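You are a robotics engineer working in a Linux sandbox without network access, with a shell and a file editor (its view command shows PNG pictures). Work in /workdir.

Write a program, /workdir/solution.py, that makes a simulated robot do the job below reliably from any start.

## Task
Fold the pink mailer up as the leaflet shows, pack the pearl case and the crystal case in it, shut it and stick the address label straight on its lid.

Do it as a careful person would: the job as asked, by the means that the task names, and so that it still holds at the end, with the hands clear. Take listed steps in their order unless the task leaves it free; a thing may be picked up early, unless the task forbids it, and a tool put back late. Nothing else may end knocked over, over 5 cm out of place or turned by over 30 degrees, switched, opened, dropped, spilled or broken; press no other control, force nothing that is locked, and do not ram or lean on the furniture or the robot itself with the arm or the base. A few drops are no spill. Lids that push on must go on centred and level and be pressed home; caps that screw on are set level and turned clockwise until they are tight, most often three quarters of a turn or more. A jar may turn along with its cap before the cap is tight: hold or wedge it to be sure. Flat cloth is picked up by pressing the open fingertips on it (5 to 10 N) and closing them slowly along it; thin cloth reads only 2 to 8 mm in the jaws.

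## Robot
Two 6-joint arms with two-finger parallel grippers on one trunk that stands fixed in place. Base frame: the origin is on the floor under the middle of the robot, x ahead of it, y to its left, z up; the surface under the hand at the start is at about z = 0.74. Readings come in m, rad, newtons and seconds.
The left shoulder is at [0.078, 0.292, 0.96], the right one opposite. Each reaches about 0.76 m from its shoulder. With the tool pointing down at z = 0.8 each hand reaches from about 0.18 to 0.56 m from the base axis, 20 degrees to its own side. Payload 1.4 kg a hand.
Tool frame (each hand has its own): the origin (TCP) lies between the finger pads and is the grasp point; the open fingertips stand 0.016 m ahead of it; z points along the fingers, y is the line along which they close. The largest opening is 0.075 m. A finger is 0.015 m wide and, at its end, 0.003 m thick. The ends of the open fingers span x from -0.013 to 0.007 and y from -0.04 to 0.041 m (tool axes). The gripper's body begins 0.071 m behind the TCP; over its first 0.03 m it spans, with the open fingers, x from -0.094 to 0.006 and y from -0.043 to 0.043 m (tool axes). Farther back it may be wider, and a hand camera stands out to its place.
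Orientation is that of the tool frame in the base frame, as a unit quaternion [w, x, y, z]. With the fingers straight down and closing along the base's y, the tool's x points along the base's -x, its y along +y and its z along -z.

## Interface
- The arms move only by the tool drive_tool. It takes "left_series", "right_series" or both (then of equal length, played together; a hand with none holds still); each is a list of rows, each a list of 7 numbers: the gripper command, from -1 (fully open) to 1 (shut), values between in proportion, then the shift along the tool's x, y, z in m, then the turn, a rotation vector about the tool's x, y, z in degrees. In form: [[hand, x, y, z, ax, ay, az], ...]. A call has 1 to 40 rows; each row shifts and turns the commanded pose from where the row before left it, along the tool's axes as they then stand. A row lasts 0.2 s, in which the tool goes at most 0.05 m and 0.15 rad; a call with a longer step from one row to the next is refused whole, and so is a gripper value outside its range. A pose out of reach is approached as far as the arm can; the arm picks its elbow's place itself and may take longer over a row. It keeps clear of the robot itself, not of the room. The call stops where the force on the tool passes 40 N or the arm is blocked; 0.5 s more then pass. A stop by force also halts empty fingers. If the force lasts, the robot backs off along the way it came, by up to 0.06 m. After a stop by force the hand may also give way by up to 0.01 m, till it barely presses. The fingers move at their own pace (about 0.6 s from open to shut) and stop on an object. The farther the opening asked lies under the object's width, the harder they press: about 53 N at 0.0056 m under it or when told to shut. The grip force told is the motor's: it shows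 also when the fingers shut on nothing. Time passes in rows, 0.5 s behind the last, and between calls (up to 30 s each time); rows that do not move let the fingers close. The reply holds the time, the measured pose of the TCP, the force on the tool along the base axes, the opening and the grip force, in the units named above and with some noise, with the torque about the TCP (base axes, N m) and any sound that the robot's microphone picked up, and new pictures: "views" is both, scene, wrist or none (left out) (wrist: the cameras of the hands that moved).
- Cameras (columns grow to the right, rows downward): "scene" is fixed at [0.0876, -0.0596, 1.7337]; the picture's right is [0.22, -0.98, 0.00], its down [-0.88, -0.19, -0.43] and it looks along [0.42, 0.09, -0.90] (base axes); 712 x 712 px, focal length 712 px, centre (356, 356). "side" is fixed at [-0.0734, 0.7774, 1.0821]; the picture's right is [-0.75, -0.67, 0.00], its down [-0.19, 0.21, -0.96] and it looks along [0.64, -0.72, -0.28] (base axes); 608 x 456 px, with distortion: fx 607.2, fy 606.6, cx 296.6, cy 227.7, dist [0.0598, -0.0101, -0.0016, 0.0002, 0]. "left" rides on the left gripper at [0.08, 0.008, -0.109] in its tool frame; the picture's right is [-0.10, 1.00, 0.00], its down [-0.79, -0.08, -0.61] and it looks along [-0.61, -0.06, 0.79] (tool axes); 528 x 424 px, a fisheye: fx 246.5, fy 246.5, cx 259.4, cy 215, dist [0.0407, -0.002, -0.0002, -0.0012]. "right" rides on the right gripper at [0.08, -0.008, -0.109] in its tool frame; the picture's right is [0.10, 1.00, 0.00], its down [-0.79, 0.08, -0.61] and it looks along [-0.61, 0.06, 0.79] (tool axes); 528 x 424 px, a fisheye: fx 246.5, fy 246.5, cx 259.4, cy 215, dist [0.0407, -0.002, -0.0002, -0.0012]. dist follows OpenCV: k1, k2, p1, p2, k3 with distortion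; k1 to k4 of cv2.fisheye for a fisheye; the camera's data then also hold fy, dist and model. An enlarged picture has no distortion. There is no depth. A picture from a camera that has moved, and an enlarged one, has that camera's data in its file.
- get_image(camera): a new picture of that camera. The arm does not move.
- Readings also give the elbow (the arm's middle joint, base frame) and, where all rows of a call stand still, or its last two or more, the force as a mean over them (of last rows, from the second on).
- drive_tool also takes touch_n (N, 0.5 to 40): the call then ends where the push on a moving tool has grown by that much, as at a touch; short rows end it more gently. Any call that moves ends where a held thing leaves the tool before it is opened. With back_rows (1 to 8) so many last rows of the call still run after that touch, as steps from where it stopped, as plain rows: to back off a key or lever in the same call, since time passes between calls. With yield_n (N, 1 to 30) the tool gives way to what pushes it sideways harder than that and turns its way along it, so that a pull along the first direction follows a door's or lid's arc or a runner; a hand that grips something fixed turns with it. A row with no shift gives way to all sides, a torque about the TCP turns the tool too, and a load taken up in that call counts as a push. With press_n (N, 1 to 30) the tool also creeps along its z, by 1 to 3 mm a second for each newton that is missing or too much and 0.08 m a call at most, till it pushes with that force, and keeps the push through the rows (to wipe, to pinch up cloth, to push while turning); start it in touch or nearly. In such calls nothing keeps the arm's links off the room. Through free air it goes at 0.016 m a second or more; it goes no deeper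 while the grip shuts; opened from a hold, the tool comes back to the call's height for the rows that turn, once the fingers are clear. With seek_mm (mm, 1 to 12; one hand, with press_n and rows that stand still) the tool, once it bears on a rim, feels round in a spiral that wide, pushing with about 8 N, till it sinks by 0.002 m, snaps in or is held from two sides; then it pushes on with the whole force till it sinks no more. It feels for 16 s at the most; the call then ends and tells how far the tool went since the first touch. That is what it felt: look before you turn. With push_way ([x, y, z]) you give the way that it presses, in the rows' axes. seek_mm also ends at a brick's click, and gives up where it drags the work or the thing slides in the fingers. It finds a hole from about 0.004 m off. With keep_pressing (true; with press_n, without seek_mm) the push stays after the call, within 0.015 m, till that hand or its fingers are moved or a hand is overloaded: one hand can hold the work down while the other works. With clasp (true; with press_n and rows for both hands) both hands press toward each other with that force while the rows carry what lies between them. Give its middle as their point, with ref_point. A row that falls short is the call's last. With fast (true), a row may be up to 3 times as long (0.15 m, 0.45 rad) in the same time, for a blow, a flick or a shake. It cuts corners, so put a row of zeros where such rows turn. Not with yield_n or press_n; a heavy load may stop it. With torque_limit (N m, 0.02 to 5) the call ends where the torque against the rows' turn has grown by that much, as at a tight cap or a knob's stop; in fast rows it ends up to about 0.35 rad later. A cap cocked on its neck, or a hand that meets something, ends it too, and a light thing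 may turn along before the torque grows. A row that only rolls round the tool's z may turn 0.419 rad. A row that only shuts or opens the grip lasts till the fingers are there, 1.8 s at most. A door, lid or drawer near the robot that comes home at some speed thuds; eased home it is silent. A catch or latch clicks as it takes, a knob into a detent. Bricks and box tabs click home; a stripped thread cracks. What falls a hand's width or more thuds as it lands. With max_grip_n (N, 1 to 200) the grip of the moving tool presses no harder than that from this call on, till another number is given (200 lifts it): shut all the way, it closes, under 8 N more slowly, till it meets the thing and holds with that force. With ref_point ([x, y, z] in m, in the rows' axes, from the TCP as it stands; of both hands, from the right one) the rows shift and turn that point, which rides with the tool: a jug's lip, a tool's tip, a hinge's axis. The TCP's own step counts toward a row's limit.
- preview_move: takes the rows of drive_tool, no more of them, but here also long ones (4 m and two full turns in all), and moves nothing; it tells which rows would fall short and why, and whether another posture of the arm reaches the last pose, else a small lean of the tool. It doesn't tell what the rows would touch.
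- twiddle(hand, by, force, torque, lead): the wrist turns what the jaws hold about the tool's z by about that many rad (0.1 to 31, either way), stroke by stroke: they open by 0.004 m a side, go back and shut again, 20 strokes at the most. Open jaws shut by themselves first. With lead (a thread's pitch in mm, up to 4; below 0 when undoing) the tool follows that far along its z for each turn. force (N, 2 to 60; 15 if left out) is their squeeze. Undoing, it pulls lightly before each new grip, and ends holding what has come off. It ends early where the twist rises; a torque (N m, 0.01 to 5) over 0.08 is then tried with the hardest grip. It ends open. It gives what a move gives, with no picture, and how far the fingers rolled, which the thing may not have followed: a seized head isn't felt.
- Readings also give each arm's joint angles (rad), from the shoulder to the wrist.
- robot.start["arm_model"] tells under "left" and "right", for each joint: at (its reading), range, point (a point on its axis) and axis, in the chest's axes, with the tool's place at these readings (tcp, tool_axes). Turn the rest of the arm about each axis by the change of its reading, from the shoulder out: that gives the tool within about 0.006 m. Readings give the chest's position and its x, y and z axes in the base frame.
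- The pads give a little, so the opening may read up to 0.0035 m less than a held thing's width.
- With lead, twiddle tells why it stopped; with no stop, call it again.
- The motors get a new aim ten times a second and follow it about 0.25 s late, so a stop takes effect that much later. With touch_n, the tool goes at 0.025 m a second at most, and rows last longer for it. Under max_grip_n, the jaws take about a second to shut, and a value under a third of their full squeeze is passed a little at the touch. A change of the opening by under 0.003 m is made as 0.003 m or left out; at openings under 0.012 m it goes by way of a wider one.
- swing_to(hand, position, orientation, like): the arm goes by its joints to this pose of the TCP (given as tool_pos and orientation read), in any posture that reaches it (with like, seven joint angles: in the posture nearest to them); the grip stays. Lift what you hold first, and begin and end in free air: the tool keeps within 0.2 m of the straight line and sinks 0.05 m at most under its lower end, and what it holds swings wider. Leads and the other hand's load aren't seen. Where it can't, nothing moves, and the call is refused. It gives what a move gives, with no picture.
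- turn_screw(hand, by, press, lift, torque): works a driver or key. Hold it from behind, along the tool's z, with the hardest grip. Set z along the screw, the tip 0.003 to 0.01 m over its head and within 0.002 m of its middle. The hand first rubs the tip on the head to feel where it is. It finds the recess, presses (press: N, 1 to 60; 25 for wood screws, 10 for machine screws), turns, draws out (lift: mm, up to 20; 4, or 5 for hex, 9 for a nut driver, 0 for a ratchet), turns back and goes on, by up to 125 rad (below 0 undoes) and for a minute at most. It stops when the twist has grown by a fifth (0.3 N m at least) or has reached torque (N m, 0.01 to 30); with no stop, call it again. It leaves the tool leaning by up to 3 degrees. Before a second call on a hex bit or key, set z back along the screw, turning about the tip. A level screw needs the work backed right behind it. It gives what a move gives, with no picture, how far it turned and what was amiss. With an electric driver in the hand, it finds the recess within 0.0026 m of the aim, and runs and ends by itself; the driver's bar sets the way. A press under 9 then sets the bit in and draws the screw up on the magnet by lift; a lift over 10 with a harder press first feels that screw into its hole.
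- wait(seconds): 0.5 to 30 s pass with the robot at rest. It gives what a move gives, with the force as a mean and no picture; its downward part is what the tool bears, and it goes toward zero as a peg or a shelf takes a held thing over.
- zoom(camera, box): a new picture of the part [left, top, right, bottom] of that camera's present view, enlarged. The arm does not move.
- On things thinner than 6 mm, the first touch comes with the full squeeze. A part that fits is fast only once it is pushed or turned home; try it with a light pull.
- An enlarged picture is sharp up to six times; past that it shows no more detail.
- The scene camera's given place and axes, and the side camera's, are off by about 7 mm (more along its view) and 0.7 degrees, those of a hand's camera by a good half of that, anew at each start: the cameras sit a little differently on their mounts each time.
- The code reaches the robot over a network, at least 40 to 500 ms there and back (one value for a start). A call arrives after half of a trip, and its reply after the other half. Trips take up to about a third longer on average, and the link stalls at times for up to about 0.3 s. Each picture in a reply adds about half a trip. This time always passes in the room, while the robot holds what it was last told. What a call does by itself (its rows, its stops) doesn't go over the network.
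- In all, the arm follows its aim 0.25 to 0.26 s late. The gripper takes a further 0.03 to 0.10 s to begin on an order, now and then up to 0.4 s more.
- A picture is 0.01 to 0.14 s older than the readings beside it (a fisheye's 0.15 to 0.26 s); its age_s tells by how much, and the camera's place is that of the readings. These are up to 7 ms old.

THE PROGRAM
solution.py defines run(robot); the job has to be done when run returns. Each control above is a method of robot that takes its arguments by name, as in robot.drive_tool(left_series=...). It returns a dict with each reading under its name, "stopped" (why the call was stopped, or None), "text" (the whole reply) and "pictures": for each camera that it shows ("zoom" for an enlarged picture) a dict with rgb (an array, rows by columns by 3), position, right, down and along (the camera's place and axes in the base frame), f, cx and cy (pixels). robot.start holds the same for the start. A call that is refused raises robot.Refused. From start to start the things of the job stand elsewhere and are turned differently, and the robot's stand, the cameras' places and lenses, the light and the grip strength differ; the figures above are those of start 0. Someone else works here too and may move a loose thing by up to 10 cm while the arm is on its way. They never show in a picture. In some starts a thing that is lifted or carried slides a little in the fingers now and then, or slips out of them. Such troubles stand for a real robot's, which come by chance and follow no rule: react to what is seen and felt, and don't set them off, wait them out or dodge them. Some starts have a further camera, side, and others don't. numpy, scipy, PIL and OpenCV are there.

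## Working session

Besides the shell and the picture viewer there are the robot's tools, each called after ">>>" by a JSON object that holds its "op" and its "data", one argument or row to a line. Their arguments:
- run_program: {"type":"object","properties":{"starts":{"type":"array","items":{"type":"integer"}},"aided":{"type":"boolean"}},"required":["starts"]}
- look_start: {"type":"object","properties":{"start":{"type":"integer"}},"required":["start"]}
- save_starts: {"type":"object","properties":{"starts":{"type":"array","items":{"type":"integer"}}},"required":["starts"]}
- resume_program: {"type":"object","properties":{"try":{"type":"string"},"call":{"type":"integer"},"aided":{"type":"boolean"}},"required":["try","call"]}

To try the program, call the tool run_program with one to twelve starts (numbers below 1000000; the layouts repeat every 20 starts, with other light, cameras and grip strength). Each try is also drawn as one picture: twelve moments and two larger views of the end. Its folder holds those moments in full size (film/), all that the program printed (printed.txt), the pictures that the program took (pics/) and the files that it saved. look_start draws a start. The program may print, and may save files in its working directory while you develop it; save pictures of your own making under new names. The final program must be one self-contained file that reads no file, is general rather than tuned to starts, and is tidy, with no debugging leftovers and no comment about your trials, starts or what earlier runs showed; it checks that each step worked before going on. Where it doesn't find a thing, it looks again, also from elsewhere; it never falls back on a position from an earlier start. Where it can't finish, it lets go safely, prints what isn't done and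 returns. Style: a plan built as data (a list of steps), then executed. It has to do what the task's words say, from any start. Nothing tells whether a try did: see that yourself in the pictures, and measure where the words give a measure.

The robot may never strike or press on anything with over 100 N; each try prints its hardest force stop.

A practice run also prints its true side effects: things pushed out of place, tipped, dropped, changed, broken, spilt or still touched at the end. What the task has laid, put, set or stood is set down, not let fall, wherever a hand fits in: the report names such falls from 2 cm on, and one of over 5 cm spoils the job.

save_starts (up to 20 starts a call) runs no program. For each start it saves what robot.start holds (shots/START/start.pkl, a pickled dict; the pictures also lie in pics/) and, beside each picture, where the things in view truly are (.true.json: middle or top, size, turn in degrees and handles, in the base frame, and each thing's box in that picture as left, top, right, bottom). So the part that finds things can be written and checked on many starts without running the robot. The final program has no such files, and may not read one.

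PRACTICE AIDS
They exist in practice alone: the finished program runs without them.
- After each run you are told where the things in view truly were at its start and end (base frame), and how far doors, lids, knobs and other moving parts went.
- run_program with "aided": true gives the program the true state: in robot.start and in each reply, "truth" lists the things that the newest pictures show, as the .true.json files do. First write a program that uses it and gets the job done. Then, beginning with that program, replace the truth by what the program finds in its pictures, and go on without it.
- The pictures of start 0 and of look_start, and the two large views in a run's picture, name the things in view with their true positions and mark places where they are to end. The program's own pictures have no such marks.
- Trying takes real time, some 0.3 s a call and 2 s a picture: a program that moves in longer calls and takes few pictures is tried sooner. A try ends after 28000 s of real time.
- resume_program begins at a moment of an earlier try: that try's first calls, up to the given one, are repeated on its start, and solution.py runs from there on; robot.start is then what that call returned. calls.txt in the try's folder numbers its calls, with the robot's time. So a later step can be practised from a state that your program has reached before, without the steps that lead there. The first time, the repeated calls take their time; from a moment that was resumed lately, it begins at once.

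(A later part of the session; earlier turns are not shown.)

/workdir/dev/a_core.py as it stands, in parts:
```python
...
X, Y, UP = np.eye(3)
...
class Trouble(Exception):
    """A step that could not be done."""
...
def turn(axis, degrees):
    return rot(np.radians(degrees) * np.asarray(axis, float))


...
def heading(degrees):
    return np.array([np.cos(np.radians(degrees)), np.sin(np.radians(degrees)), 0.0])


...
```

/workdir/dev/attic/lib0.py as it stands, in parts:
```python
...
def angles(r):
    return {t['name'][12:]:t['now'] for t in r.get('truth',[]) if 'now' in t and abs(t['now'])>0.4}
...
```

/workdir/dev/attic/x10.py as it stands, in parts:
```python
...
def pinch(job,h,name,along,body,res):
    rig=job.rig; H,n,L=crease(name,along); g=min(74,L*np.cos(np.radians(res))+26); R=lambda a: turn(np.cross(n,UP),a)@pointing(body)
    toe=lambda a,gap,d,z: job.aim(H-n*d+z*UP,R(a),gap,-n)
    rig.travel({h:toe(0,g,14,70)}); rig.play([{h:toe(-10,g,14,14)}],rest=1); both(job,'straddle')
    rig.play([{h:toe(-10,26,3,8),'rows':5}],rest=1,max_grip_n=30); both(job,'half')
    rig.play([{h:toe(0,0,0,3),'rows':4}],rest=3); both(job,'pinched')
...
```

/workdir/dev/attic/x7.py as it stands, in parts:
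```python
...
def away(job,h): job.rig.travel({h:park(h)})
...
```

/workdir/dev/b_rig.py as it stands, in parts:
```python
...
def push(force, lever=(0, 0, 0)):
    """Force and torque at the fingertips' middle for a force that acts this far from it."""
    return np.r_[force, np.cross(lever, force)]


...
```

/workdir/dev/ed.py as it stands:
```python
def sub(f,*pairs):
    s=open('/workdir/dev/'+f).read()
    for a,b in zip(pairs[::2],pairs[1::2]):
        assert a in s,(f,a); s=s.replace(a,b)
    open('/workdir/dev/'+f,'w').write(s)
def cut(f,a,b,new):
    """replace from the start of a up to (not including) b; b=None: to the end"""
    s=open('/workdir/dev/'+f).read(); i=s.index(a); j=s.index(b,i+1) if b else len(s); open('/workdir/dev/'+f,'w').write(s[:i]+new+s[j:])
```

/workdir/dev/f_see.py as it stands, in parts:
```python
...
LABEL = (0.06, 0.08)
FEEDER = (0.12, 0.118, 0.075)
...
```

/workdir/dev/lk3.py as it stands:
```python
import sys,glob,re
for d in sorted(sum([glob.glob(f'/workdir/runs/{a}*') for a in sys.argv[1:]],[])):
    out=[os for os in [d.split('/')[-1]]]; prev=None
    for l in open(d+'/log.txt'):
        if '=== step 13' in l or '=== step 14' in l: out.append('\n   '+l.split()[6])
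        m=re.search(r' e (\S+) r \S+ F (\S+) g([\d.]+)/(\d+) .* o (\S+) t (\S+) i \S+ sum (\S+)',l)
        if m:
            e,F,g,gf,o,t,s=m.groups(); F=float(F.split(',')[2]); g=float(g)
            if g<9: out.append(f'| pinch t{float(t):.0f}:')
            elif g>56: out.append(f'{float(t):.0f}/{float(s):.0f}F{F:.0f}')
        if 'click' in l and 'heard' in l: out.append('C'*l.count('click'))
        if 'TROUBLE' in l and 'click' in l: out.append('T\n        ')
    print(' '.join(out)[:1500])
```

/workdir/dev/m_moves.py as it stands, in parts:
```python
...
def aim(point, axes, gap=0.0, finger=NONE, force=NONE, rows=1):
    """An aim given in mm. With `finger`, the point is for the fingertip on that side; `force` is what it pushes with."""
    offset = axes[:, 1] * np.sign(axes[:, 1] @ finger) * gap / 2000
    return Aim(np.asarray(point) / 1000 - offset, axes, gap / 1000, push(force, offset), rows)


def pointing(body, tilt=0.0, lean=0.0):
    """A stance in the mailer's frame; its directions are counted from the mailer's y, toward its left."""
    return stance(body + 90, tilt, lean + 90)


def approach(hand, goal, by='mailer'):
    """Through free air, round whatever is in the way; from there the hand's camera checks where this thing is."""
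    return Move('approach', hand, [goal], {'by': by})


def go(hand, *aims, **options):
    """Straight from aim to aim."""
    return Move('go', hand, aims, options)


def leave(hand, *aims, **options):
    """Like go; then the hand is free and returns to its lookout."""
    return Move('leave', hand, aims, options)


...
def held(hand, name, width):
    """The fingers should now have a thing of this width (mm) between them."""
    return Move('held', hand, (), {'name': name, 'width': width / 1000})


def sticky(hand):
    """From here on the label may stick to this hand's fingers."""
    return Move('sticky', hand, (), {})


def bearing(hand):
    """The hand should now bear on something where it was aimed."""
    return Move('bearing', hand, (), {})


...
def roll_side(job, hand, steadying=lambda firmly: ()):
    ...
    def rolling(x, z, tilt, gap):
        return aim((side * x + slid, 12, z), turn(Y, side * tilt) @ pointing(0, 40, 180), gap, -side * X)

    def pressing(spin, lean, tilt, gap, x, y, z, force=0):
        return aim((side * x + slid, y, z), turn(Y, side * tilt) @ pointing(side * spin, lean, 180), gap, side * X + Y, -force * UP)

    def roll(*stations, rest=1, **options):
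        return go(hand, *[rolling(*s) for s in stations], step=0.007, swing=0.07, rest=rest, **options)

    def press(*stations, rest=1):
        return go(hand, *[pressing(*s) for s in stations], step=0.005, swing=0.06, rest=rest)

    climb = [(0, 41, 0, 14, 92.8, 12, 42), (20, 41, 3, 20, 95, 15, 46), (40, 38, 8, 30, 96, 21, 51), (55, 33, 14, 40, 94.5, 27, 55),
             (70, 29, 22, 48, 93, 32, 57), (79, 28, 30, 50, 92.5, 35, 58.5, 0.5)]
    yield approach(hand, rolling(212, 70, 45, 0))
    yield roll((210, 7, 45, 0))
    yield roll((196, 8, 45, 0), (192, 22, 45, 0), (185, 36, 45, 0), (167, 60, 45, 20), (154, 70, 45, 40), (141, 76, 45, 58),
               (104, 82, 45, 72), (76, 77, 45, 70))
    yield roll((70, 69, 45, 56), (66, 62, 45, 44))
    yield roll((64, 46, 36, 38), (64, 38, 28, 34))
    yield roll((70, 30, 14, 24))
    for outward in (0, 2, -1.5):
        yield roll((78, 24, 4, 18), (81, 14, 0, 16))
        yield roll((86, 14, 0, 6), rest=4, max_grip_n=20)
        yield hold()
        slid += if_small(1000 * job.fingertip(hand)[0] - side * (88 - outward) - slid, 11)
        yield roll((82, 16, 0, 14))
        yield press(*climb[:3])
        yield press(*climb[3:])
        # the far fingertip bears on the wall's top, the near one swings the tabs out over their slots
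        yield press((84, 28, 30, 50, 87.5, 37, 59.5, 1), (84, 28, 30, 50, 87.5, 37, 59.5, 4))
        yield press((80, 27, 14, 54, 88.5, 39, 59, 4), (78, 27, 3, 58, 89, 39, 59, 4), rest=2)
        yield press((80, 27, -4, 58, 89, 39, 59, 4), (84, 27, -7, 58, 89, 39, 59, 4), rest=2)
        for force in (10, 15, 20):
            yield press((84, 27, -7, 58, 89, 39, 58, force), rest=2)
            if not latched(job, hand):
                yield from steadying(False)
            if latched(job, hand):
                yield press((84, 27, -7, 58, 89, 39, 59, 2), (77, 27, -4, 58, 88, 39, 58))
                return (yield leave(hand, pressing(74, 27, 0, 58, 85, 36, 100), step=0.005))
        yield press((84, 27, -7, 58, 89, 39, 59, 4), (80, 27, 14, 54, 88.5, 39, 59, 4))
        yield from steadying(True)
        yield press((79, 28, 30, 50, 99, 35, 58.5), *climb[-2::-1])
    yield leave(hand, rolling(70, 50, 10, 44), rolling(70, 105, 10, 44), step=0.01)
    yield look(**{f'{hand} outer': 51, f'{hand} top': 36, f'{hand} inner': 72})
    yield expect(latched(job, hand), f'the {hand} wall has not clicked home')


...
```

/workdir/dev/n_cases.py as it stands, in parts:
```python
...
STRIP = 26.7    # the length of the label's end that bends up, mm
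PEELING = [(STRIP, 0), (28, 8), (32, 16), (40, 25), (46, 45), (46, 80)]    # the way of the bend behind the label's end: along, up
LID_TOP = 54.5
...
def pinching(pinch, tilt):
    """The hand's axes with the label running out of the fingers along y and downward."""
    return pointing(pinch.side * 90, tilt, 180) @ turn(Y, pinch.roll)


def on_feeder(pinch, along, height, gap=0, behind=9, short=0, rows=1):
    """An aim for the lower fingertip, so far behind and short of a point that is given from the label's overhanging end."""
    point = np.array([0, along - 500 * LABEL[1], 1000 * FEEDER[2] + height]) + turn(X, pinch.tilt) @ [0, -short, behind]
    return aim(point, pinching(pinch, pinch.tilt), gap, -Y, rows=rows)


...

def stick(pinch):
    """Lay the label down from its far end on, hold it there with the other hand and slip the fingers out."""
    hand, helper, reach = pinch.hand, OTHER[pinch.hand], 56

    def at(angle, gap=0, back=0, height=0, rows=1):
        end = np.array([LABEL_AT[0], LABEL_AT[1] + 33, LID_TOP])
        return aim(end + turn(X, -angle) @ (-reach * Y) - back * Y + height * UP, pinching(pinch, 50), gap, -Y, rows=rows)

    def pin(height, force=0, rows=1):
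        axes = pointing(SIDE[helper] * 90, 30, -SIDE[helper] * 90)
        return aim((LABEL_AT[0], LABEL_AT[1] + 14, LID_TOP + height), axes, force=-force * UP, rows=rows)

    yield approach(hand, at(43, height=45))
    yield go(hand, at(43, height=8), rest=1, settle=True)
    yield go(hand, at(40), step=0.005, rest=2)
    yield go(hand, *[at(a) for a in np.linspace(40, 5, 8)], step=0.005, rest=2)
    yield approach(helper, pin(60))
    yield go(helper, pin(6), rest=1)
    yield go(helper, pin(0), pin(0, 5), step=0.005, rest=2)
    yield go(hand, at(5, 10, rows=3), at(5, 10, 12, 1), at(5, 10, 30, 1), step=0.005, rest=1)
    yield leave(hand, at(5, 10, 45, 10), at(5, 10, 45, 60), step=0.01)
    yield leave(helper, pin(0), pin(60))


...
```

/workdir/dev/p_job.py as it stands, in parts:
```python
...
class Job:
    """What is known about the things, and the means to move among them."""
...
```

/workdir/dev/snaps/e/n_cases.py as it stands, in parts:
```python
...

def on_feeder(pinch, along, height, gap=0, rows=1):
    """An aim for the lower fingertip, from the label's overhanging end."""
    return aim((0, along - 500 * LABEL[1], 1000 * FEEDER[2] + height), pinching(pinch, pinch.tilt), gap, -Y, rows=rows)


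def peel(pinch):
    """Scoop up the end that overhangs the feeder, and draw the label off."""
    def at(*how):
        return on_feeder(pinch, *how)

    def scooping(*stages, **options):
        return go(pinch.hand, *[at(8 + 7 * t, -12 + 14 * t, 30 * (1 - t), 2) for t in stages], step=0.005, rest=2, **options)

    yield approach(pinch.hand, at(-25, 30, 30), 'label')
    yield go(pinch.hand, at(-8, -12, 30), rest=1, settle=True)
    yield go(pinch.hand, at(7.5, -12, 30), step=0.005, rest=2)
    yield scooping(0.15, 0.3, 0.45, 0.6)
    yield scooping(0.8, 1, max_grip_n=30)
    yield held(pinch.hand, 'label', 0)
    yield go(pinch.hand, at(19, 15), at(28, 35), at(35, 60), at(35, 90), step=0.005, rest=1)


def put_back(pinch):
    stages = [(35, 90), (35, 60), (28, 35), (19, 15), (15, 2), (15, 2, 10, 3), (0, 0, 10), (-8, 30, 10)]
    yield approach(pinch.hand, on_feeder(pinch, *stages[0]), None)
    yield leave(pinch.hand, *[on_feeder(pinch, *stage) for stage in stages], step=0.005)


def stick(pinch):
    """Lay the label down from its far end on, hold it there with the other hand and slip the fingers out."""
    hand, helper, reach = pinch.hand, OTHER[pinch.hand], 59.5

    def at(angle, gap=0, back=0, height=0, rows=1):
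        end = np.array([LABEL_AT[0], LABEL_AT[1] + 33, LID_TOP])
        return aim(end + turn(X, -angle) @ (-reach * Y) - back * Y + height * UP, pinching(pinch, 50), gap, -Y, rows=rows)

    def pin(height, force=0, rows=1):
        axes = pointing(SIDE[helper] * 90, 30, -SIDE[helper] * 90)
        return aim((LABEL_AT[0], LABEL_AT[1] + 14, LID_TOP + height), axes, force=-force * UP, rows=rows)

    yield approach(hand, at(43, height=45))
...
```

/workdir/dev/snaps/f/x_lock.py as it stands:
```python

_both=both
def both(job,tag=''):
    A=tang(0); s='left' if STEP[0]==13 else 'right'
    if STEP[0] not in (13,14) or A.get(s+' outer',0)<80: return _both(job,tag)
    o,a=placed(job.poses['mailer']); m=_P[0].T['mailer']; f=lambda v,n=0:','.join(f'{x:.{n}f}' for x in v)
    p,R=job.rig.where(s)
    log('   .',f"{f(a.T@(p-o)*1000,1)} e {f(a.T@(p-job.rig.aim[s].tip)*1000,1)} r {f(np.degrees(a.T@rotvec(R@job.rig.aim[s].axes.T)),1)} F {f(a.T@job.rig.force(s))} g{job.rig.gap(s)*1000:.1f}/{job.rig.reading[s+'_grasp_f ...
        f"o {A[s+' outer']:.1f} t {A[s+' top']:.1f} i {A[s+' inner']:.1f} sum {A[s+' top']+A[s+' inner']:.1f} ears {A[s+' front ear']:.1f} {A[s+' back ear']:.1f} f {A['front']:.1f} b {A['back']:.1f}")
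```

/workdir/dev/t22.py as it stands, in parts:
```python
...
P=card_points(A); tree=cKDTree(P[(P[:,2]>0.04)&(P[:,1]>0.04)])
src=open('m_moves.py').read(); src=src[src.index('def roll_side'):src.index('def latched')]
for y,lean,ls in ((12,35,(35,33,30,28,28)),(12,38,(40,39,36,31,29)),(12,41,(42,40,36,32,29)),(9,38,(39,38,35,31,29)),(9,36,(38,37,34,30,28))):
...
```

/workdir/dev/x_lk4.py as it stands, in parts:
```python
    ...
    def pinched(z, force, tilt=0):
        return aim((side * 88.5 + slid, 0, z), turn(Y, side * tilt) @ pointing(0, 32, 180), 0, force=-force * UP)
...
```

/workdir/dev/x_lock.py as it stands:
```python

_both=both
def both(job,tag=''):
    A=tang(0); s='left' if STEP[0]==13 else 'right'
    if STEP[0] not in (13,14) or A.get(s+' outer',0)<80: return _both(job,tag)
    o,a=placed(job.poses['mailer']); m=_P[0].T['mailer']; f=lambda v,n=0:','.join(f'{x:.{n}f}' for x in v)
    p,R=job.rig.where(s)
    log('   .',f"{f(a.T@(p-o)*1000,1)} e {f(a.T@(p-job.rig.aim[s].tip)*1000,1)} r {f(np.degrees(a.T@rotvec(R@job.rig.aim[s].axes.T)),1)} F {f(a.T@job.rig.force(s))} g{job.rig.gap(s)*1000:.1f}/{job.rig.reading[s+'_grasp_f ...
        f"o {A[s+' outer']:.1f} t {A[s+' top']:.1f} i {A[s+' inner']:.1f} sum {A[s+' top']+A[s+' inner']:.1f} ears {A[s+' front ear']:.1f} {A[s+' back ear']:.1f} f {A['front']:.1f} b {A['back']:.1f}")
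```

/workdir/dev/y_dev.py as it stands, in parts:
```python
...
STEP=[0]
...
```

```bash
cd /workdir/dev; python3 - <<'E'
import sys; sys.path.insert(0,'/workdir/dev')
from ed import *
sub('m_moves.py',
'''    def pressing(spin, lean, tilt, gap, x, y, z, force=0):
        return aim((side * x + slid, y, z), turn(Y, side * tilt) @ pointing(side * spin, lean, 180), gap, side * X + Y, -force * UP)
''','''    def pressing(spin, lean, tilt, gap, x, y, z, force=0, outward=0):
        axes = turn(Y, side * tilt) @ pointing(side * spin, lean, 180)
        return aim((side * x + slid, y, z), axes, gap, side * X + Y, side * outward * X - force * UP)
''',
'''    yield approach(hand, rolling(212, 70, 45, 0))
    yield roll((210, 7, 45, 0))
    yield roll((196, 8, 45, 0), (192, 22, 45, 0), (185, 36, 45, 0), (167, 60, 45, 20), (154, 70, 45, 40), (141, 76, 45, 58),
               (104, 82, 45, 72), (76, 77, 45, 70))
    yield roll((70, 69, 45, 56), (66, 62, 45, 44))
''','''    if job.angles[f'{hand} outer'] < 20:
        yield approach(hand, rolling(212, 70, 45, 0))
        yield roll((210, 7, 45, 0))
        yield roll((196, 8, 45, 0), (192, 22, 45, 0), (185, 36, 45, 0), (167, 60, 45, 20), (154, 70, 45, 40), (141, 76, 45, 58),
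                   (104, 82, 45, 72), (76, 77, 45, 70))
    else:       # a wall that has sprung back is stood up by the outer finger alone
        yield approach(hand, rolling(135, 125, 45, 72))
        yield roll((110, 80, 45, 72), (44, 80, 45, 72))
    yield roll((70, 69, 45, 56), (66, 62, 45, 44))
''',
'''        yield press((80, 27, -4, 58, 89, 39, 59, 4), (84, 27, -7, 58, 89, 39, 59, 4), rest=2)
        for force in (10, 15, 20):
            yield press((84, 27, -7, 58, 89, 39, 58, force), rest=2)
''','''        yield press((80, 27, -4, 58, 89, 39, 59, 4), (84, 27, -7, 58, 89, 39, 59, 4), rest=2)
        for force in (10, 15, 17):
            yield press((84, 27, -7, 58, 89, 39, 59.5, 0, 1.5), rest=3)
            yield press((84, 27, -7, 58, 89, 39, 58, force, 1.5), rest=2)
''',
'''        yield press((79, 28, 30, 50, 99, 35, 58.5), *climb[-2::-1])
''','''        yield press((79, 28, 30, 50, 99, 35, 58.5), *climb[-2::-1])
        yield bearing(hand)
''',
"for outward in (0, 2, -1.5):","for farther in (0, 2, -1.5):","(88 - outward)","(88 - farther)")
sub('n_cases.py',
"PEELING = [(STRIP, 0), (28, 8), (32, 16), (40, 25), (46, 45), (46, 80)]    # the way of the bend behind the label's end: along, up",
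"PEELING = [(0, 0), (2, 8), (6, 16), (14, 25), (20, 45), (20, 80)]     # the fingers' way once they have it: along, up")
cut('n_cases.py',"def on_feeder","def stick",'''def on_feeder(pinch, along, height, gap=0, rows=1):
    """An aim for the lower fingertip, from the label's overhanging end."""
    return aim((0, along - 500 * LABEL[1], 1000 * FEEDER[2] + height), pinching(pinch, pinch.tilt), gap, -Y, rows=rows)


def peeling(pinch, along, height, gap=0, rows=1):
    """An aim from where the end is pinched. That is well short of its bend, for a label that is bent far slips away."""
    _, short, over = turn(X, pinch.tilt) @ [0, pinch.tilt / 7 - 15, 9]
    return on_feeder(pinch, STRIP + short + along, over + height, gap, rows)


def peel(pinch):
    """Scoop up the end that overhangs the feeder, pinch it and draw the label off."""
    def scooping(angle, ahead, over=0):
        along, height = STRIP * (X - heading(angle))[:2] * [1, -1] + under * np.array([np.tan(slope), -1])
        return on_feeder(pinch, along + ahead, height + over, gap, 2)

    def slowly(*aims, rest=2, **options):
        return go(pinch.hand, *aims, step=0.005, rest=rest, **options)

    slope, back = np.radians(pinch.tilt), 1 - pinch.tilt / 2
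    gap = min(17 / np.sin(slope), 75)
    under = min(gap * np.sin(slope) - 2.5, 12)
    yield approach(pinch.hand, scooping(0, back, 45), 'label')
    yield go(pinch.hand, scooping(0, back), rest=1, settle=True)
    yield slowly(scooping(0, 0))
    yield sticky(pinch.hand)
    yield slowly(scooping(4, 2), *[scooping(angle, 3) for angle in np.linspace(10, 48 - 0.65 * pinch.tilt, 5)])
    yield slowly(*[peeling(pinch, 0, 0, narrower) for narrower in np.arange(0, gap + 1, 5)[::-1]], rest=4, max_grip_n=30)
    yield held(pinch.hand, 'label', 0)
    yield slowly(*[peeling(pinch, *place) for place in PEELING])


def put_back(pinch):
    down = [peeling(pinch, *place) for place in PEELING[::-1]]
    yield approach(pinch.hand, down[0], None)
    yield leave(pinch.hand, *down, peeling(pinch, 0, 0, 12, 4), peeling(pinch, -15, 10, 12), peeling(pinch, -15, 50, 12), step=0.005)


''')
E
cat ed.py; sed -n 58,100p n_cases.py
cat > x_t1.py <<'E'

_rs=roll_side; FIRST={'left':1,'right':1}
def roll_side(job,hand,*a):
    for m in _rs(job,hand,*a):
        if FIRST[hand] and m.verb=='go' and m.hand==hand and m.aims[-1].push is not None and m.aims[-1].push[2]<-8 and sys._getframe(1).f_code.co_name in('lock_left','lock_right') and sys._getframe(2).f_code.co_name!='rehearse':
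            FIRST[hand]=0; raise Trouble('test')
        yield m
E
```

```text
def sub(f,*pairs):
    s=open('/workdir/dev/'+f).read()
    for a,b in zip(pairs[::2],pairs[1::2]):
        assert a in s,(f,a); s=s.replace(a,b)
    open('/workdir/dev/'+f,'w').write(s)
def cut(f,a,b,new):
    """replace from the start of a up to (not including) b; b=None: to the end"""
    s=open('/workdir/dev/'+f).read(); i=s.index(a); j=s.index(b,i+1) if b else len(s); open('/workdir/dev/'+f,'w').write(s[:i]+new+s[j:])


def peeling(pinch, along, height, gap=0, rows=1):
    """An aim from where the end is pinched. That is well short of its bend, for a label that is bent far slips away."""
    _, short, over = turn(X, pinch.tilt) @ [0, pinch.tilt / 7 - 15, 9]
    return on_feeder(pinch, STRIP + short + along, over + height, gap, rows)


def peel(pinch):
    """Scoop up the end that overhangs the feeder, pinch it and draw the label off."""
    def scooping(angle, ahead, over=0):
        along, height = STRIP * (X - heading(angle))[:2] * [1, -1] + under * np.array([np.tan(slope), -1])
        return on_feeder(pinch, along + ahead, height + over, gap, 2)

    def slowly(*aims, rest=2, **options):
        return go(pinch.hand, *aims, step=0.005, rest=rest, **options)

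    slope, back = np.radians(pinch.tilt), 1 - pinch.tilt / 2
    gap = min(17 / np.sin(slope), 75)
    under = min(gap * np.sin(slope) - 2.5, 12)
    yield approach(pinch.hand, scooping(0, back, 45), 'label')
    yield go(pinch.hand, scooping(0, back), rest=1, settle=True)
    yield slowly(scooping(0, 0))
    yield sticky(pinch.hand)
    yield slowly(scooping(4, 2), *[scooping(angle, 3) for angle in np.linspace(10, 48 - 0.65 * pinch.tilt, 5)])
    yield slowly(*[peeling(pinch, 0, 0, narrower) for narrower in np.arange(0, gap + 1, 5)[::-1]], rest=4, max_grip_n=30)
    yield held(pinch.hand, 'label', 0)
    yield slowly(*[peeling(pinch, *place) for place in PEELING])


def put_back(pinch):
    down = [peeling(pinch, *place) for place in PEELING[::-1]]
    yield approach(pinch.hand, down[0], None)
    yield leave(pinch.hand, *down, peeling(pinch, 0, 0, 12, 4), peeling(pinch, -15, 10, 12), peeling(pinch, -15, 50, 12), step=0.005)


def stick(pinch):
    """Lay the label down from its far end on, hold it there with the other hand and slip the fingers out."""
    hand, helper, reach = pinch.hand, OTHER[pinch.hand], 56

    def at(angle, gap=0, back=0, height=0, rows=1):
        end = np.array([LABEL_AT[0], LABEL_AT[1] + 33, LID_TOP])
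        return aim(end + turn(X, -angle) @ (-reach * Y) - back * Y + height * UP, pinching(pinch, 50), gap, -Y, rows=rows)
```

```bash
cd /workdir/dev; python3 - <<'E'
import sys; sys.path.insert(0,'/workdir/dev')
from ed import *
sub('m_moves.py',"rolling(135, 125, 45, 72))","rolling(140, 125, 50, 72))","roll((110, 80, 45, 72), (44, 80, 45, 72))","roll((118, 78, 50, 72), (50, 78, 50, 72))")
E
cat > x_t1.py <<'E'

_go2=Job.go; FIRST={(13,'left'):1,(14,'right'):1}
def go2(s,h,aims,**k):
    if FIRST.get((STEP[0],h)) and aims[-1].push is not None and aims[-1].push[2]<-8:
        FIRST[STEP[0],h]=0; raise Trouble('test')
    _go2(s,h,aims,**k)
Job.go=go2
E
./bld -r 101_start58 13 -s 15 x_lock.py x_t1.py
```

```text
resume: try 101_start58 call 445
built 159931
```

>>> {"op": "resume_program", "data": {
  "try": "101_start58",
  "call": 445,
  "aided": true
}}

```text
start 58: the program ran to its end; ended at 1591 s after 238 calls; force stops 0; side effects: none; picture: runs/103_start58/film.png
truly, at the start (base frame, m): pink mailer middle [0.31, -0.054, 0.741], turned -102.0 degrees; pearl case middle [0.466, 0.116, 0.748], turned -131.0 degrees; pink mailer inside top [0.314, -0.055, 0.742], turned -102.0 degrees; crystal case middle [0.332, 0.282, 0.748], turned 11.0 degrees; address label middle [0.497, -0.24, 0.815], turned -108.0 degrees; pink mailer right back ear middle [0.363, -0.18, 0.741], turned to 0.0 degrees (shut 90.0, open 0.0); pink mailer right outer wall middle [0.285, -0.171, 0.741], turned to -0.0 degrees (shut 90.0, open 0.0); pink mailer right wall top middle [0.279, -0.201, 0.741], turned to 0.0 degrees (shut 90.0, open 0.0); pink mailer right inner wall middle [0.273, -0.23, 0.741], turned to 0.0 degrees (shut 90.0, open 0.0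); pink mailer right lid wing middle [0.444, -0.187, 0.741], turned to 0.0 degrees (shut 90.0, open 0.0); pink mailer back wall middle [0.388, -0.071, 0.741], turned to -0.0 degrees (shut 90.0, open 0.0); pink mailer right front ear middle [0.211, -0.148, 0.741], turned to -0.0 degrees (shut 90.0, open 0.0); pink mailer lid middle [0.464, -0.087, 0.741], turned to -0.0 degrees (shut 90.0, open 0.0); label feeder middle [0.538, -0.253, 0.777], turned -108.0 degrees; pink mailer left inner wall middle [0.347, 0.121, 0.741], turned to 0.0 degrees (shut 90.0, open 0.0); pink mailer left wall top middle [0.341, 0.092, 0.741], turned to 0.0 degrees (shut 90.0, open 0.0)
truly, at the end (base frame, m): pink mailer middle [0.456, 0.021, 0.741], turned -118.0 degrees; pearl case middle [0.477, 0.276, 0.748], turned 177.0 degrees; pink mailer inside top [0.459, 0.019, 0.742], turned -118.0 degrees; crystal case middle [0.332, 0.282, 0.748], turned 11.0 degrees; address label middle [0.497, -0.24, 0.815], turned -108.0 degrees; pink mailer right lid wing middle [0.517, -0.127, 0.821], turned to -1.4 degrees (shut 90.0, open 0.0); pink mailer right inner wall middle [0.372, -0.136, 0.75], turned to 19.8 degrees (shut 90.0, open 0.0); label feeder middle [0.538, -0.253, 0.777], turned -108.0 degrees; pink mailer right back ear middle [0.457, -0.089, 0.775], turned to 71.4 degrees (shut 90.0, open 0.0); pink mailer right wall top middle [0.386, -0.111, 0.741], turned to -0.5 degrees (shut 90.0, open 0.0); pink mailer right outer wall middle [0.4, -0.085, 0.741], turned to 0.1 degrees (shut 90.0, open 0.0); pink mailer right front ear middle [0.384, -0.038, 0.771], turned to 98.1 degrees (shut 90.0, open 0.0); pink mailer left front ear middle [0.467, 0.118, 0.771], turned to 85.7 degrees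 (shut 90.0, open 0.0); pink mailer left inner wall middle [0.504, 0.112, 0.801], turned to 74.7 degrees (shut 90.0, open 0.0); pink mailer tuck flap middle [0.608, -0.06, 0.876], turned to 0.2 degrees (shut 90.0, open 0.0); pink mailer left wall top middle [0.515, 0.133, 0.787], turned to 27.5 degrees (shut 90.0, open 0.0)
truly, parts that move: pink mailer right back ear turns from 90 (shut) to 0 (open) degrees: 0 at the start, 0 to 160.9 on the way, 71.4 at the end; pink mailer right outer wall turns from 90 (shut) to 0 (open) degrees: -0 at the start, -0.1 to 0.9 on the way, 0.1 at the end; pink mailer right wall top turns from 90 (shut) to 0 (open) degrees: 0 at the start, -1.8 to 1.1 on the way, -0.5 at the end; pink mailer right inner wall turns from 90 (shut) to 0 (open) degrees: 0 at the start, 0 to 45.7 on the way, 19.8 at the end; pink mailer right lid wing turns from 90 (shut) to 0 (open) degrees: 0 at the start, -3.7 to 0.4 on the way, -1.4 at the end; pink mailer back wall turns from 90 (shut) to 0 (open) degrees: -0 at the start, -0.1 to 91.6 on the way, 48.6 at the end; pink mailer right front ear turns from 90 (shut) to 0 (open) degrees: -0 at the start, -20.6 to 166.1 on the way, 98.1 at the end; pink mailer lid turns from 90 (shut) to 0 (open) degrees: -0 at the start, -3 to 0.2 on the way, -0.4 at the end
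```

```bash
cd /workdir/dev; python3 lk3.py 103; awk '/TROUBLE/{n=16} n>0{print; n--}' ../runs/103*/log.txt | sed 's/ r [-0-9.,]* F / F /; s/  */ /g' | cut -c1-150; tail -3 ../runs/103*/log.txt | cut -c1-200
```

```text
103_start58 
   left 8/43F2 | pinch t55: 47/160F4 52/177F3 48/167F0 32/106F-0 | pinch t55: 37/150F2 42/163F1 42/161F1 44/164F16 44/164F13 43/160F0 43/162F22 43/162F21 42/159F0 43/160F26 44/160F26 30/105F0 | pinch t56: 53/166F5 57/180F5 57/178F-0 62/179F14 66/180F14 53/167F0 57/169F23 59/169F22 56/166F0 55/166F25 55/166F25 34/109F0 | pinch t55: 48/155F5 55/174F4 49/168F0 50/169F18 50/170F17 47/163F-0 47/164F25 47/164F24 46/162F1 44/163F26 44/163F24 31/106F1 | pinch t55: 34/139F5 36/142F5 39/141F1 39/141F16 39/141F18 39/142F1 39/143F25 40/143F24 41/143F0 41/152F24 41/152F24 28/103F0 28/103F-0 | pinch t54: 46/157F5 55/177F5 48/167F0 47/168F16 47/168F17 45/164F1 45/165F24 45/165F24 43/158F0 43/161F24 43/161F24
[480] TROUBLE test
[485] look 410,-33,-95 d11,5,-7 e-3,-1,0.2 q0.61 b=90 lbe=29 lo=73 lt=2 li=21 rfe=103/99 rbe=64/58
[486] . -237.0,-110.7,190.3 e -0.7,-0.2,0.3 F -1,0,-0 g75.0/0 box -1.7,2.6,1.0 1.8 o 89.8 t 31.5 i 74.9 sum 106.4 ears 86.3 89.5 f 79.3 b 91.1
[489] look 411,-33,-93 d1,0,2 e-2,-1,0.5 q0.65 b=90 lbe=90 rfe=103/99 rbe=68
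[491] gL -2.0,-3.3,0.0 q0.55
[492] . l R 100,31,24 e -0,2,-2 F 1.2,-0.6,5.7 g2 | L -76,12,49 e -3,0,-1 F -1.7,-0.3,0.8 g72 | box -1,2,1 1 t0 lbe=90 lfe=86 li=75 lo=71 lt=31
[493] . l R 100,31,24 e -1,2,-2 F -1.2,-0.6,6.7 g2 | L -84,12,46 e -3,0,-1 F -1.2,0.1,0.8 g44 | box -0,1,2 1 t0 lo=74
[494] . -80.0,13.8,29.9 e -1.0,1.8,-0.1 F 0,1,-0 g34.4/0 box -0.2,1.0,1.0 0.5 o 87.1 t 36.7 i 100.8 sum 137.5 ears 88.8 89.5 f 79.3 b 91.1
[495] . -81.4,13.9,28.5 e 0.3,1.9,1.4 F -0,-0,-0 g24.8/0 box -0.2,1.0,1.0 0.5 o 88.7 t 41.1 i 108.6 sum 149.7 ears 89.1 89.5 f 79.3 b 91.1
[496] . -84.2,15.1,16.9 e 4.8,3.1,2.9 F -0,-0,1 g15.2/0 box -0.2,1.0,1.0 0.5 o 90.4 t 46.3 i 122.9 sum 169.2 ears 89.8 89.8 f 79.3 b 91.1
[497] . -87.3,15.3,16.5 e 1.7,3.3,2.5 F 1,1,0 g7.0/28 box -0.2,1.0,1.0 0.5 o 90.5 t 55.3 i 124.0 sum 179.3 ears 89.9 89.9 f 79.3 b 91.1
[499] . -86.5,14.7,16.9 e 2.0,2.7,0.9 F 0,0,0 g14.0/0 box -0.2,1.0,1.0 0.5 o 90.3 t 52.9 i 121.4 sum 174.3 ears 89.8 89.9 f 79.3 b 91.1
[500] . -84.0,14.9,47.9 e -0.7,1.5,1.2 F -1,-1,0 g29.6/0 box -1.2,1.9,2.0 0.5 o 88.4 t 39.7 i 107.1 sum 146.8 ears 89.1 89.9 f 79.3 b 91.1
[501] . -79.5,14.3,52.6 e 2.6,0.9,1.6 F 2,0,0 g50.8/0 box -2.3,2.9,1.0 -0.5 o 86.5 t 37.7 i 98.2 sum 135.9 ears 88.7 89.9 f 79.3 b 91.1
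[502] . -74.9,8.5,47.4 e 4.0,-6.5,-3.3 F 2,-1,2 g50.8/0 box -2.3,2.9,1.0 -0.5 o 87.0 t 36.1 i 102.4 sum 138.5 ears 88.7 89.9 f 79.3 b 91.1
[503] . -73.5,8.6,40.5 e 8.4,-5.1,-6.0 F 2,0,2 g57.6/0 box -2.3,2.9,1.0 -0.5 o 88.7 t 36.8 i 113.7 sum 150.5 ears 89.1 89.9 f 79.3 b 91.1
[516] TROUBLE the left hand has missed its hold
[521] look 426,-24,-100 d15,10,-8 e-2,-2,-0.2 q0.67 b=90 lo=71 lt=32 li=141 rfe=103/98 rbe=63/55
[522] . -218.2,-146.5,189.4 e -0.3,0.2,-0.6 F 0,0,0 g74.8/0 box -2.1,3.0,1.0 2.2 o 82.6 t 29.8 i 74.9 sum 104.7 ears 85.8 89.9 f 77.6 b 91.2
[525] look 427,-23,-98 d1,1,2 e-2,-1,-0.3 q0.78 b=90 lfe=54 lo=51 lt=39 li=66 rbe=69
[527] gL -2.4,-2.4,0.0 q0.80
[528] . l R 101,31,23 e -0,1,-3 F -0.2,-0.5,5.7 g2 | L -76,12,49 e -3,0,-2 F -1.0,-0.8,0.2 g72 | box -1,2,1 0 t0 lo=68 lt=30
[529] . l R 101,31,23 e -0,1,-3 F -0.2,-0.4,6.7 g2 | L -85,12,44 e -3,0,-2 F -1.0,-1.3,1.5 g44 | box -1,1,1 0 t0 li=77 lo=72 lt=32
[530] . -74.9,18.0,38.5 e 4.1,6.0,8.4 F -4,-3,6 g34.2/5 box -0.3,4.4,1.0 -0.7 o 90.6 t 20.0 i 96.5 sum 116.5 ears 109.0 95.6 f 77.6 b 91.3
[531] !! ['stopped in row 5 (left hand): the held thing left the tool; the commanded pose is now the measured one']
[532] . -79.2,15.5,30.6 e 2.4,3.5,3.5 F -0,0,2 g23.4/0 box -0.1,3.4,1.0 -2.7 o 89.1 t 29.0 i 119.2 sum 148.2 ears 89.3 92.8 f 77.6 b 91.3
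[533] . -82.9,14.7,17.6 e 6.1,2.7,3.6 F 0,-0,2 g15.6/1 box -0.1,3.4,1.0 -2.7 o 90.4 t 41.9 i 125.2 sum 167.1 ears 89.9 91.6 f 77.6 b 91.3
[534] . -86.5,14.1,16.1 e 2.5,2.1,2.1 F 1,0,0 g7.4/11 box 0.0,2.4,1.0 -1.7 o 90.5 t 56.0 i 123.3 sum 179.3 ears 90.0 89.9 f 77.6 b 91.3
[536] . -85.2,12.6,16.0 e 2.4,0.6,0.0 F 0,-0,1 g14.4/1 box 0.0,2.4,1.0 -1.7 o 90.3 t 53.4 i 120.9 sum 174.3 ears 89.7 89.9 f 77.6 b 91.3
[537] . -83.0,13.6,45.9 e -0.6,0.2,-0.8 F 0,1,0 g29.8/1 box -1.1,3.3,1.0 -2.7 o 88.4 t 38.8 i 108.7 sum 147.5 ears 89.1 89.9 f 77.6 b 91.3
[538] . -79.6,10.6,49.0 e 1.6,-2.7,-1.9 F 1,1,1 g51.2/0 box -1.1,3.3,1.0 -2.7 o 87.8 t 39.8 i 104.4 sum 144.2 ears 89.0 89.9 f 77.6 b 91.3
[539] . -77.0,10.0,46.1 e 1.0,-5.1,-4.6 F -0,-2,6 g51.2/1 box -1.2,4.3,1.0 -3.7 o 88.4 t 46.5 i 104.1 sum 150.6 ears 89.1 89.9 f 77.6 b 91.3
[553] TROUBLE the left hand has missed its hold
[559] look 439,-15,-105 d12,8,-7 e-2,-1,-0.3 q0.75 b=90 lo=52 lt=38 li=70 rfe=103/98 rbe=66/55
[560] . -203.2,-179.4,190.2 e -0.6,-1.0,0.2 F 0,-0,0 g74.8/0 box -1.7,2.1,1.0 0.3 o 83.4 t 34.0 i 74.9 sum 108.9 ears 86.2 90.0 f 80.0 b 91.1
[563] look 438,-15,-105 d-0,0,0 e-3,-1,-0.2 q0.75 b=90 rbe=65
[565] gL -2.2,-2.0,0.0 q0.79
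[566] . l R 102,31,24 e 2,-2,-2 F 0.4,0.5,5.8 g2 | L -75,13,49 e -2,1,-1 F -0.6,0.4,-0.3 g72 | box -1,2,1 0 t0 li=75 lt=34 rbe=63
[567] . l R 102,31,24 e 2,-2,-2 F -0.5,0.1,7.7 g2 | L -83,12,45 e -2,-0,-1 F -1.0,-0.2,0.8 g44 | box 0,1,1 1 t0 lfe=88 lo=75
[568] . -75.2,15.4,36.1 e 3.8,3.4,6.1 F -3,-3,6 g34.2/6 box -0.4,2.6,1.0 0.2 o 90.5 t 19.3 i 101.0 sum 120.3 ears 107.2 91.8 f 80.0 b 91.1
[569] !! ['stopped in row 4 (left hand): the held thing left the tool; the commanded pose is now the measured one']
[570] . -80.0,14.2,28.4 e 1.6,2.2,1.3 F 0,0,1 g24.0/0 box 0.5,2.9,1.0 0.2 o 88.3 t 41.6 i 109.3 sum 150.9 ears 89.1 92.3 f 80.0 b 91.1
[571] . -86.7,12.9,15.2 e 2.3,0.9,1.2 F 1,-1,0 g15.2/0 box 0.8,1.9,1.0 0.2 o 90.4 t 49.9 i 123.9 sum 173.8 ears 89.9 90.3 f 80.0 b 91.1
[572] . -87.3,12.8,15.0 e 1.7,0.8,1.0 F 2,0,-1 g6.8/31 box -0.2,1.6,1.0 0.2 o 90.5 t 55.2 i 124.2 sum 179.4 ears 89.9 89.9 f 80.0 b 91.1
[574] . -87.4,12.8,15.2 e 1.0,0.8,-0.8 F 1,-1,0 g14.0/0 box -0.2,1.6,1.0 0.2 o 90.3 t 53.6 i 121.4 sum 175.0 ears 89.8 89.7 f 80.0 b 91.1
[575] . -83.0,14.4,48.3 e 0.2,1.0,1.6 F 0,0,1 g30.4/0 box -1.4,2.3,1.0 0.2 o 86.8 t 38.6 i 102.1 sum 140.7 ears 88.8 89.6 f 80.0 b 91.1
[576] . -80.0,13.0,51.7 e 2.0,-0.4,0.8 F 1,1,2 g48.4/0 box -1.7,3.3,1.0 -0.8 o 86.0 t 37.5 i 100.3 sum 137.8 ears 88.7 89.6 f 80.0 b 91.1
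[577] . -76.8,11.6,48.3 e 2.0,-3.4,-2.4 F -1,-1,6 g48.6/0 box -1.7,3.3,1.0 -0.8 o 87.4 t 46.9 i 100.1 sum 147.0 ears 89.0 89.6 f 80.0 b 91.1
[591] TROUBLE the left hand has missed its hold
[597] look 452,-9,-113 d13,6,-8 e-2,-1,-0.1 q0.81 b=90 lo=53 lt=31 li=73 rfe=102/98 rbe=63/54
[598] . -173.4,-216.4,189.6 e -0.2,0.5,-0.4 F 1,1,1 g74.8/0 box -1.9,1.7,2.0 0.1 o 90.5 t 30.7 i 74.9 sum 105.6 ears 90.8 90.0 f 78.9 b 91.6
[601] look 451,-9,-113 d-0,0,-0 e-3,-1,-0.1 q0.80 b=90 rbe=64
[603] gL -3.2,-3.1,0.0 q0.78
[604] . l R 101,32,23 e 2,-2,-3 F -1.3,-0.7,7.9 g2 | L -75,12,49 e -2,0,-2 F -0.9,0.8,-1.4 g72 | box -2,2,2 0 t0 lfe=91 lo=69 lt=31
[605] . l R 101,32,23 e 2,-2,-3 F -0.5,0.7,6.1 g2 | L -83,11,46 e -2,-1,-0 F -0.9,-0.4,0.0 g44 | box -2,1,2 0 t0 lo=74
[606] !! ['stopped in row 6 (left hand): the held thing left the tool; the commanded pose is now the measured one']
[607] . -74.8,16.3,37.4 e 4.2,4.3,7.4 F -1,-1,4 g33.6/3 box -0.6,3.6,1.0 -0.9 o 90.3 t 17.5 i 100.9 sum 118.4 ears 107.4 90.4 f 78.9 b 91.6
[608] !! ['stopped in row 4 (left hand): the held thing left the tool; the commanded pose is now the measured one']
[609] . -79.4,13.0,28.1 e 2.3,1.0,1.0 F -0,0,0 g23.6/0 box -0.6,3.6,1.0 -0.9 o 88.8 t 32.5 i 117.3 sum 149.8 ears 89.2 92.0 f 78.9 b 91.6
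[610] . -83.8,13.5,16.2 e 5.2,1.5,2.2 F 1,-0,4 g14.4/2 box -0.6,3.6,1.0 0.1 o 90.5 t 41.6 i 127.5 sum 169.1 ears 89.9 91.1 f 78.9 b 91.6
[611] . -87.2,13.6,15.6 e 1.8,1.6,1.6 F 0,-1,0 g7.6/9 box -0.6,3.6,1.0 0.1 o 90.5 t 55.1 i 123.7 sum 178.8 ears 90.0 90.0 f 78.9 b 91.6
[613] . -87.2,12.8,15.7 e 1.2,0.8,-0.3 F 1,1,-0 g14.4/0 box -0.6,3.6,1.0 0.1 o 90.2 t 54.5 i 120.1 sum 174.6 ears 89.7 89.7 f 78.9 b 91.6
[614] . -82.9,14.2,47.7 e 0.3,0.8,1.0 F -0,-1,0 g30.0/0 box -2.3,5.0,2.0 -0.9 o 87.4 t 37.3 i 105.7 sum 143.0 ears 88.9 89.7 f 78.9 b 91.6
[615] . -77.7,14.0,52.7 e 4.3,0.7,1.8 F 1,-0,2 g51.0/0 box -2.3,5.0,1.0 -0.9 o 84.8 t 34.9 i 96.2 sum 131.1 ears 88.4 89.7 f 78.9 b 91.6
[630] TROUBLE the left hand has missed its hold
[636] look 467,-3,-122 d16,7,-8 e-3,-1,0.4 q0.80 b=89 lo=54 lt=23 li=78 rbe=64/54
[636] room [ 0.467 -0.003 -121.554] -> [ 0.42 0. -90. ] rating 14
[637] . -130.8,-252.8,190.5 e -0.2,-0.1,0.5 F -1,-0,0 g75.0/0 box -8.8,-23.0,2.0 12.6 o 85.2 t 28.1 i 74.9 sum 103.0 ears 86.2 89.4 f 75.2 b 90.1
[640] look 423,16,-96 d3,16,-6 e-29,-1,13.3 q0.24 f=80/75 b=-8/90 li=-0 rbe=-0/44 ri=15/20
[644] look 449,16,-109 d29,16,-19 e-3,-1,0.1 q0.82 lfe=93 rfe=103/98 rbe=62/44
[645] . -189.2,-169.6,240.2 e 0.3,-0.1,0.2 F 1,-0,-0 g75.0/0 box -1.9,2.3,1.0 -0.1 o 85.2 t 28.1 i 74.9 sum 103.0 ears 86.2 89.4 f 75.2 b 91.2
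[649] look 449,16,-108 d0,0,0 e-3,-1,0.5 q0.79 b=90 lbe=85/89 rbe=67/64
[651] gL -3.4,-2.7,0.0 q0.79
[652] . l R 101,32,23 e 2,-1,-3 F -0.1,0.3,7.0 g2 | L -75,11,49 e -2,-1,-1 F -1.0,0.8,-0.5 g72 | box -1,2,1 0 t0 lfe=86 lo=70 lt=28
[653] . l R 101,32,23 e 2,-1,-3 F -0.6,-0.0,7.7 g2 | L -83,11,46 e -2,-1,-1 F -1.3,-0.1,0.7 g44 | box -1,2,2 0 t0 li=76 lo=73
[654] !! ['stopped in row 6 (left hand): the held thing left the tool; the commanded pose is now the measured one']
[655] . -77.2,16.5,35.6 e 1.8,4.5,5.6 F -0,1,3 g34.8/1 box -1.1,4.7,1.0 -0.5 o 85.7 t 17.8 i 106.4 sum 124.2 ears 88.2 92.8 f 75.2 b 91.2
[656] . -79.5,13.5,27.5 e 2.1,1.5,0.4 F 0,1,0 g23.8/0 box -0.8,3.7,1.0 -0.5 o 89.6 t 33.2 i 116.9 sum 150.1 ears 89.4 92.9 f 75.2 b 91.2
[657] . -83.3,16.4,19.6 e 5.7,4.4,5.6 F 2,-3,6 g16.2/4 box -1.1,4.7,1.0 -0.5 o 90.2 t 41.8 i 123.1 sum 164.9 ears 89.7 91.9 f 75.2 b 91.2
[658] . -86.6,16.7,18.2 e 2.4,4.7,4.2 F 1,1,3 g7.6/18 box -1.1,4.7,1.0 -0.5 o 90.5 t 53.5 i 124.8 sum 178.3 ears 90.0 90.0 f 75.2 b 91.2
[677] TROUBLE the left hand has missed its hold
[677] GIVEN UP
[677]    . -77.4,23.0,51.5 e 7.3,11.0,9.5 r 2.6,-1.6,-0.6 F 2,1,4 g12.8/0 box -12.8,14.5,1.0 -8.5 o 83.8 t 29.2 i 92.7 sum 121.9 ears 87.7 89.6 f 75.2 b 91.2
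[677]   TROUBLE the left hand has missed its hold
[677] GIVEN UP
```

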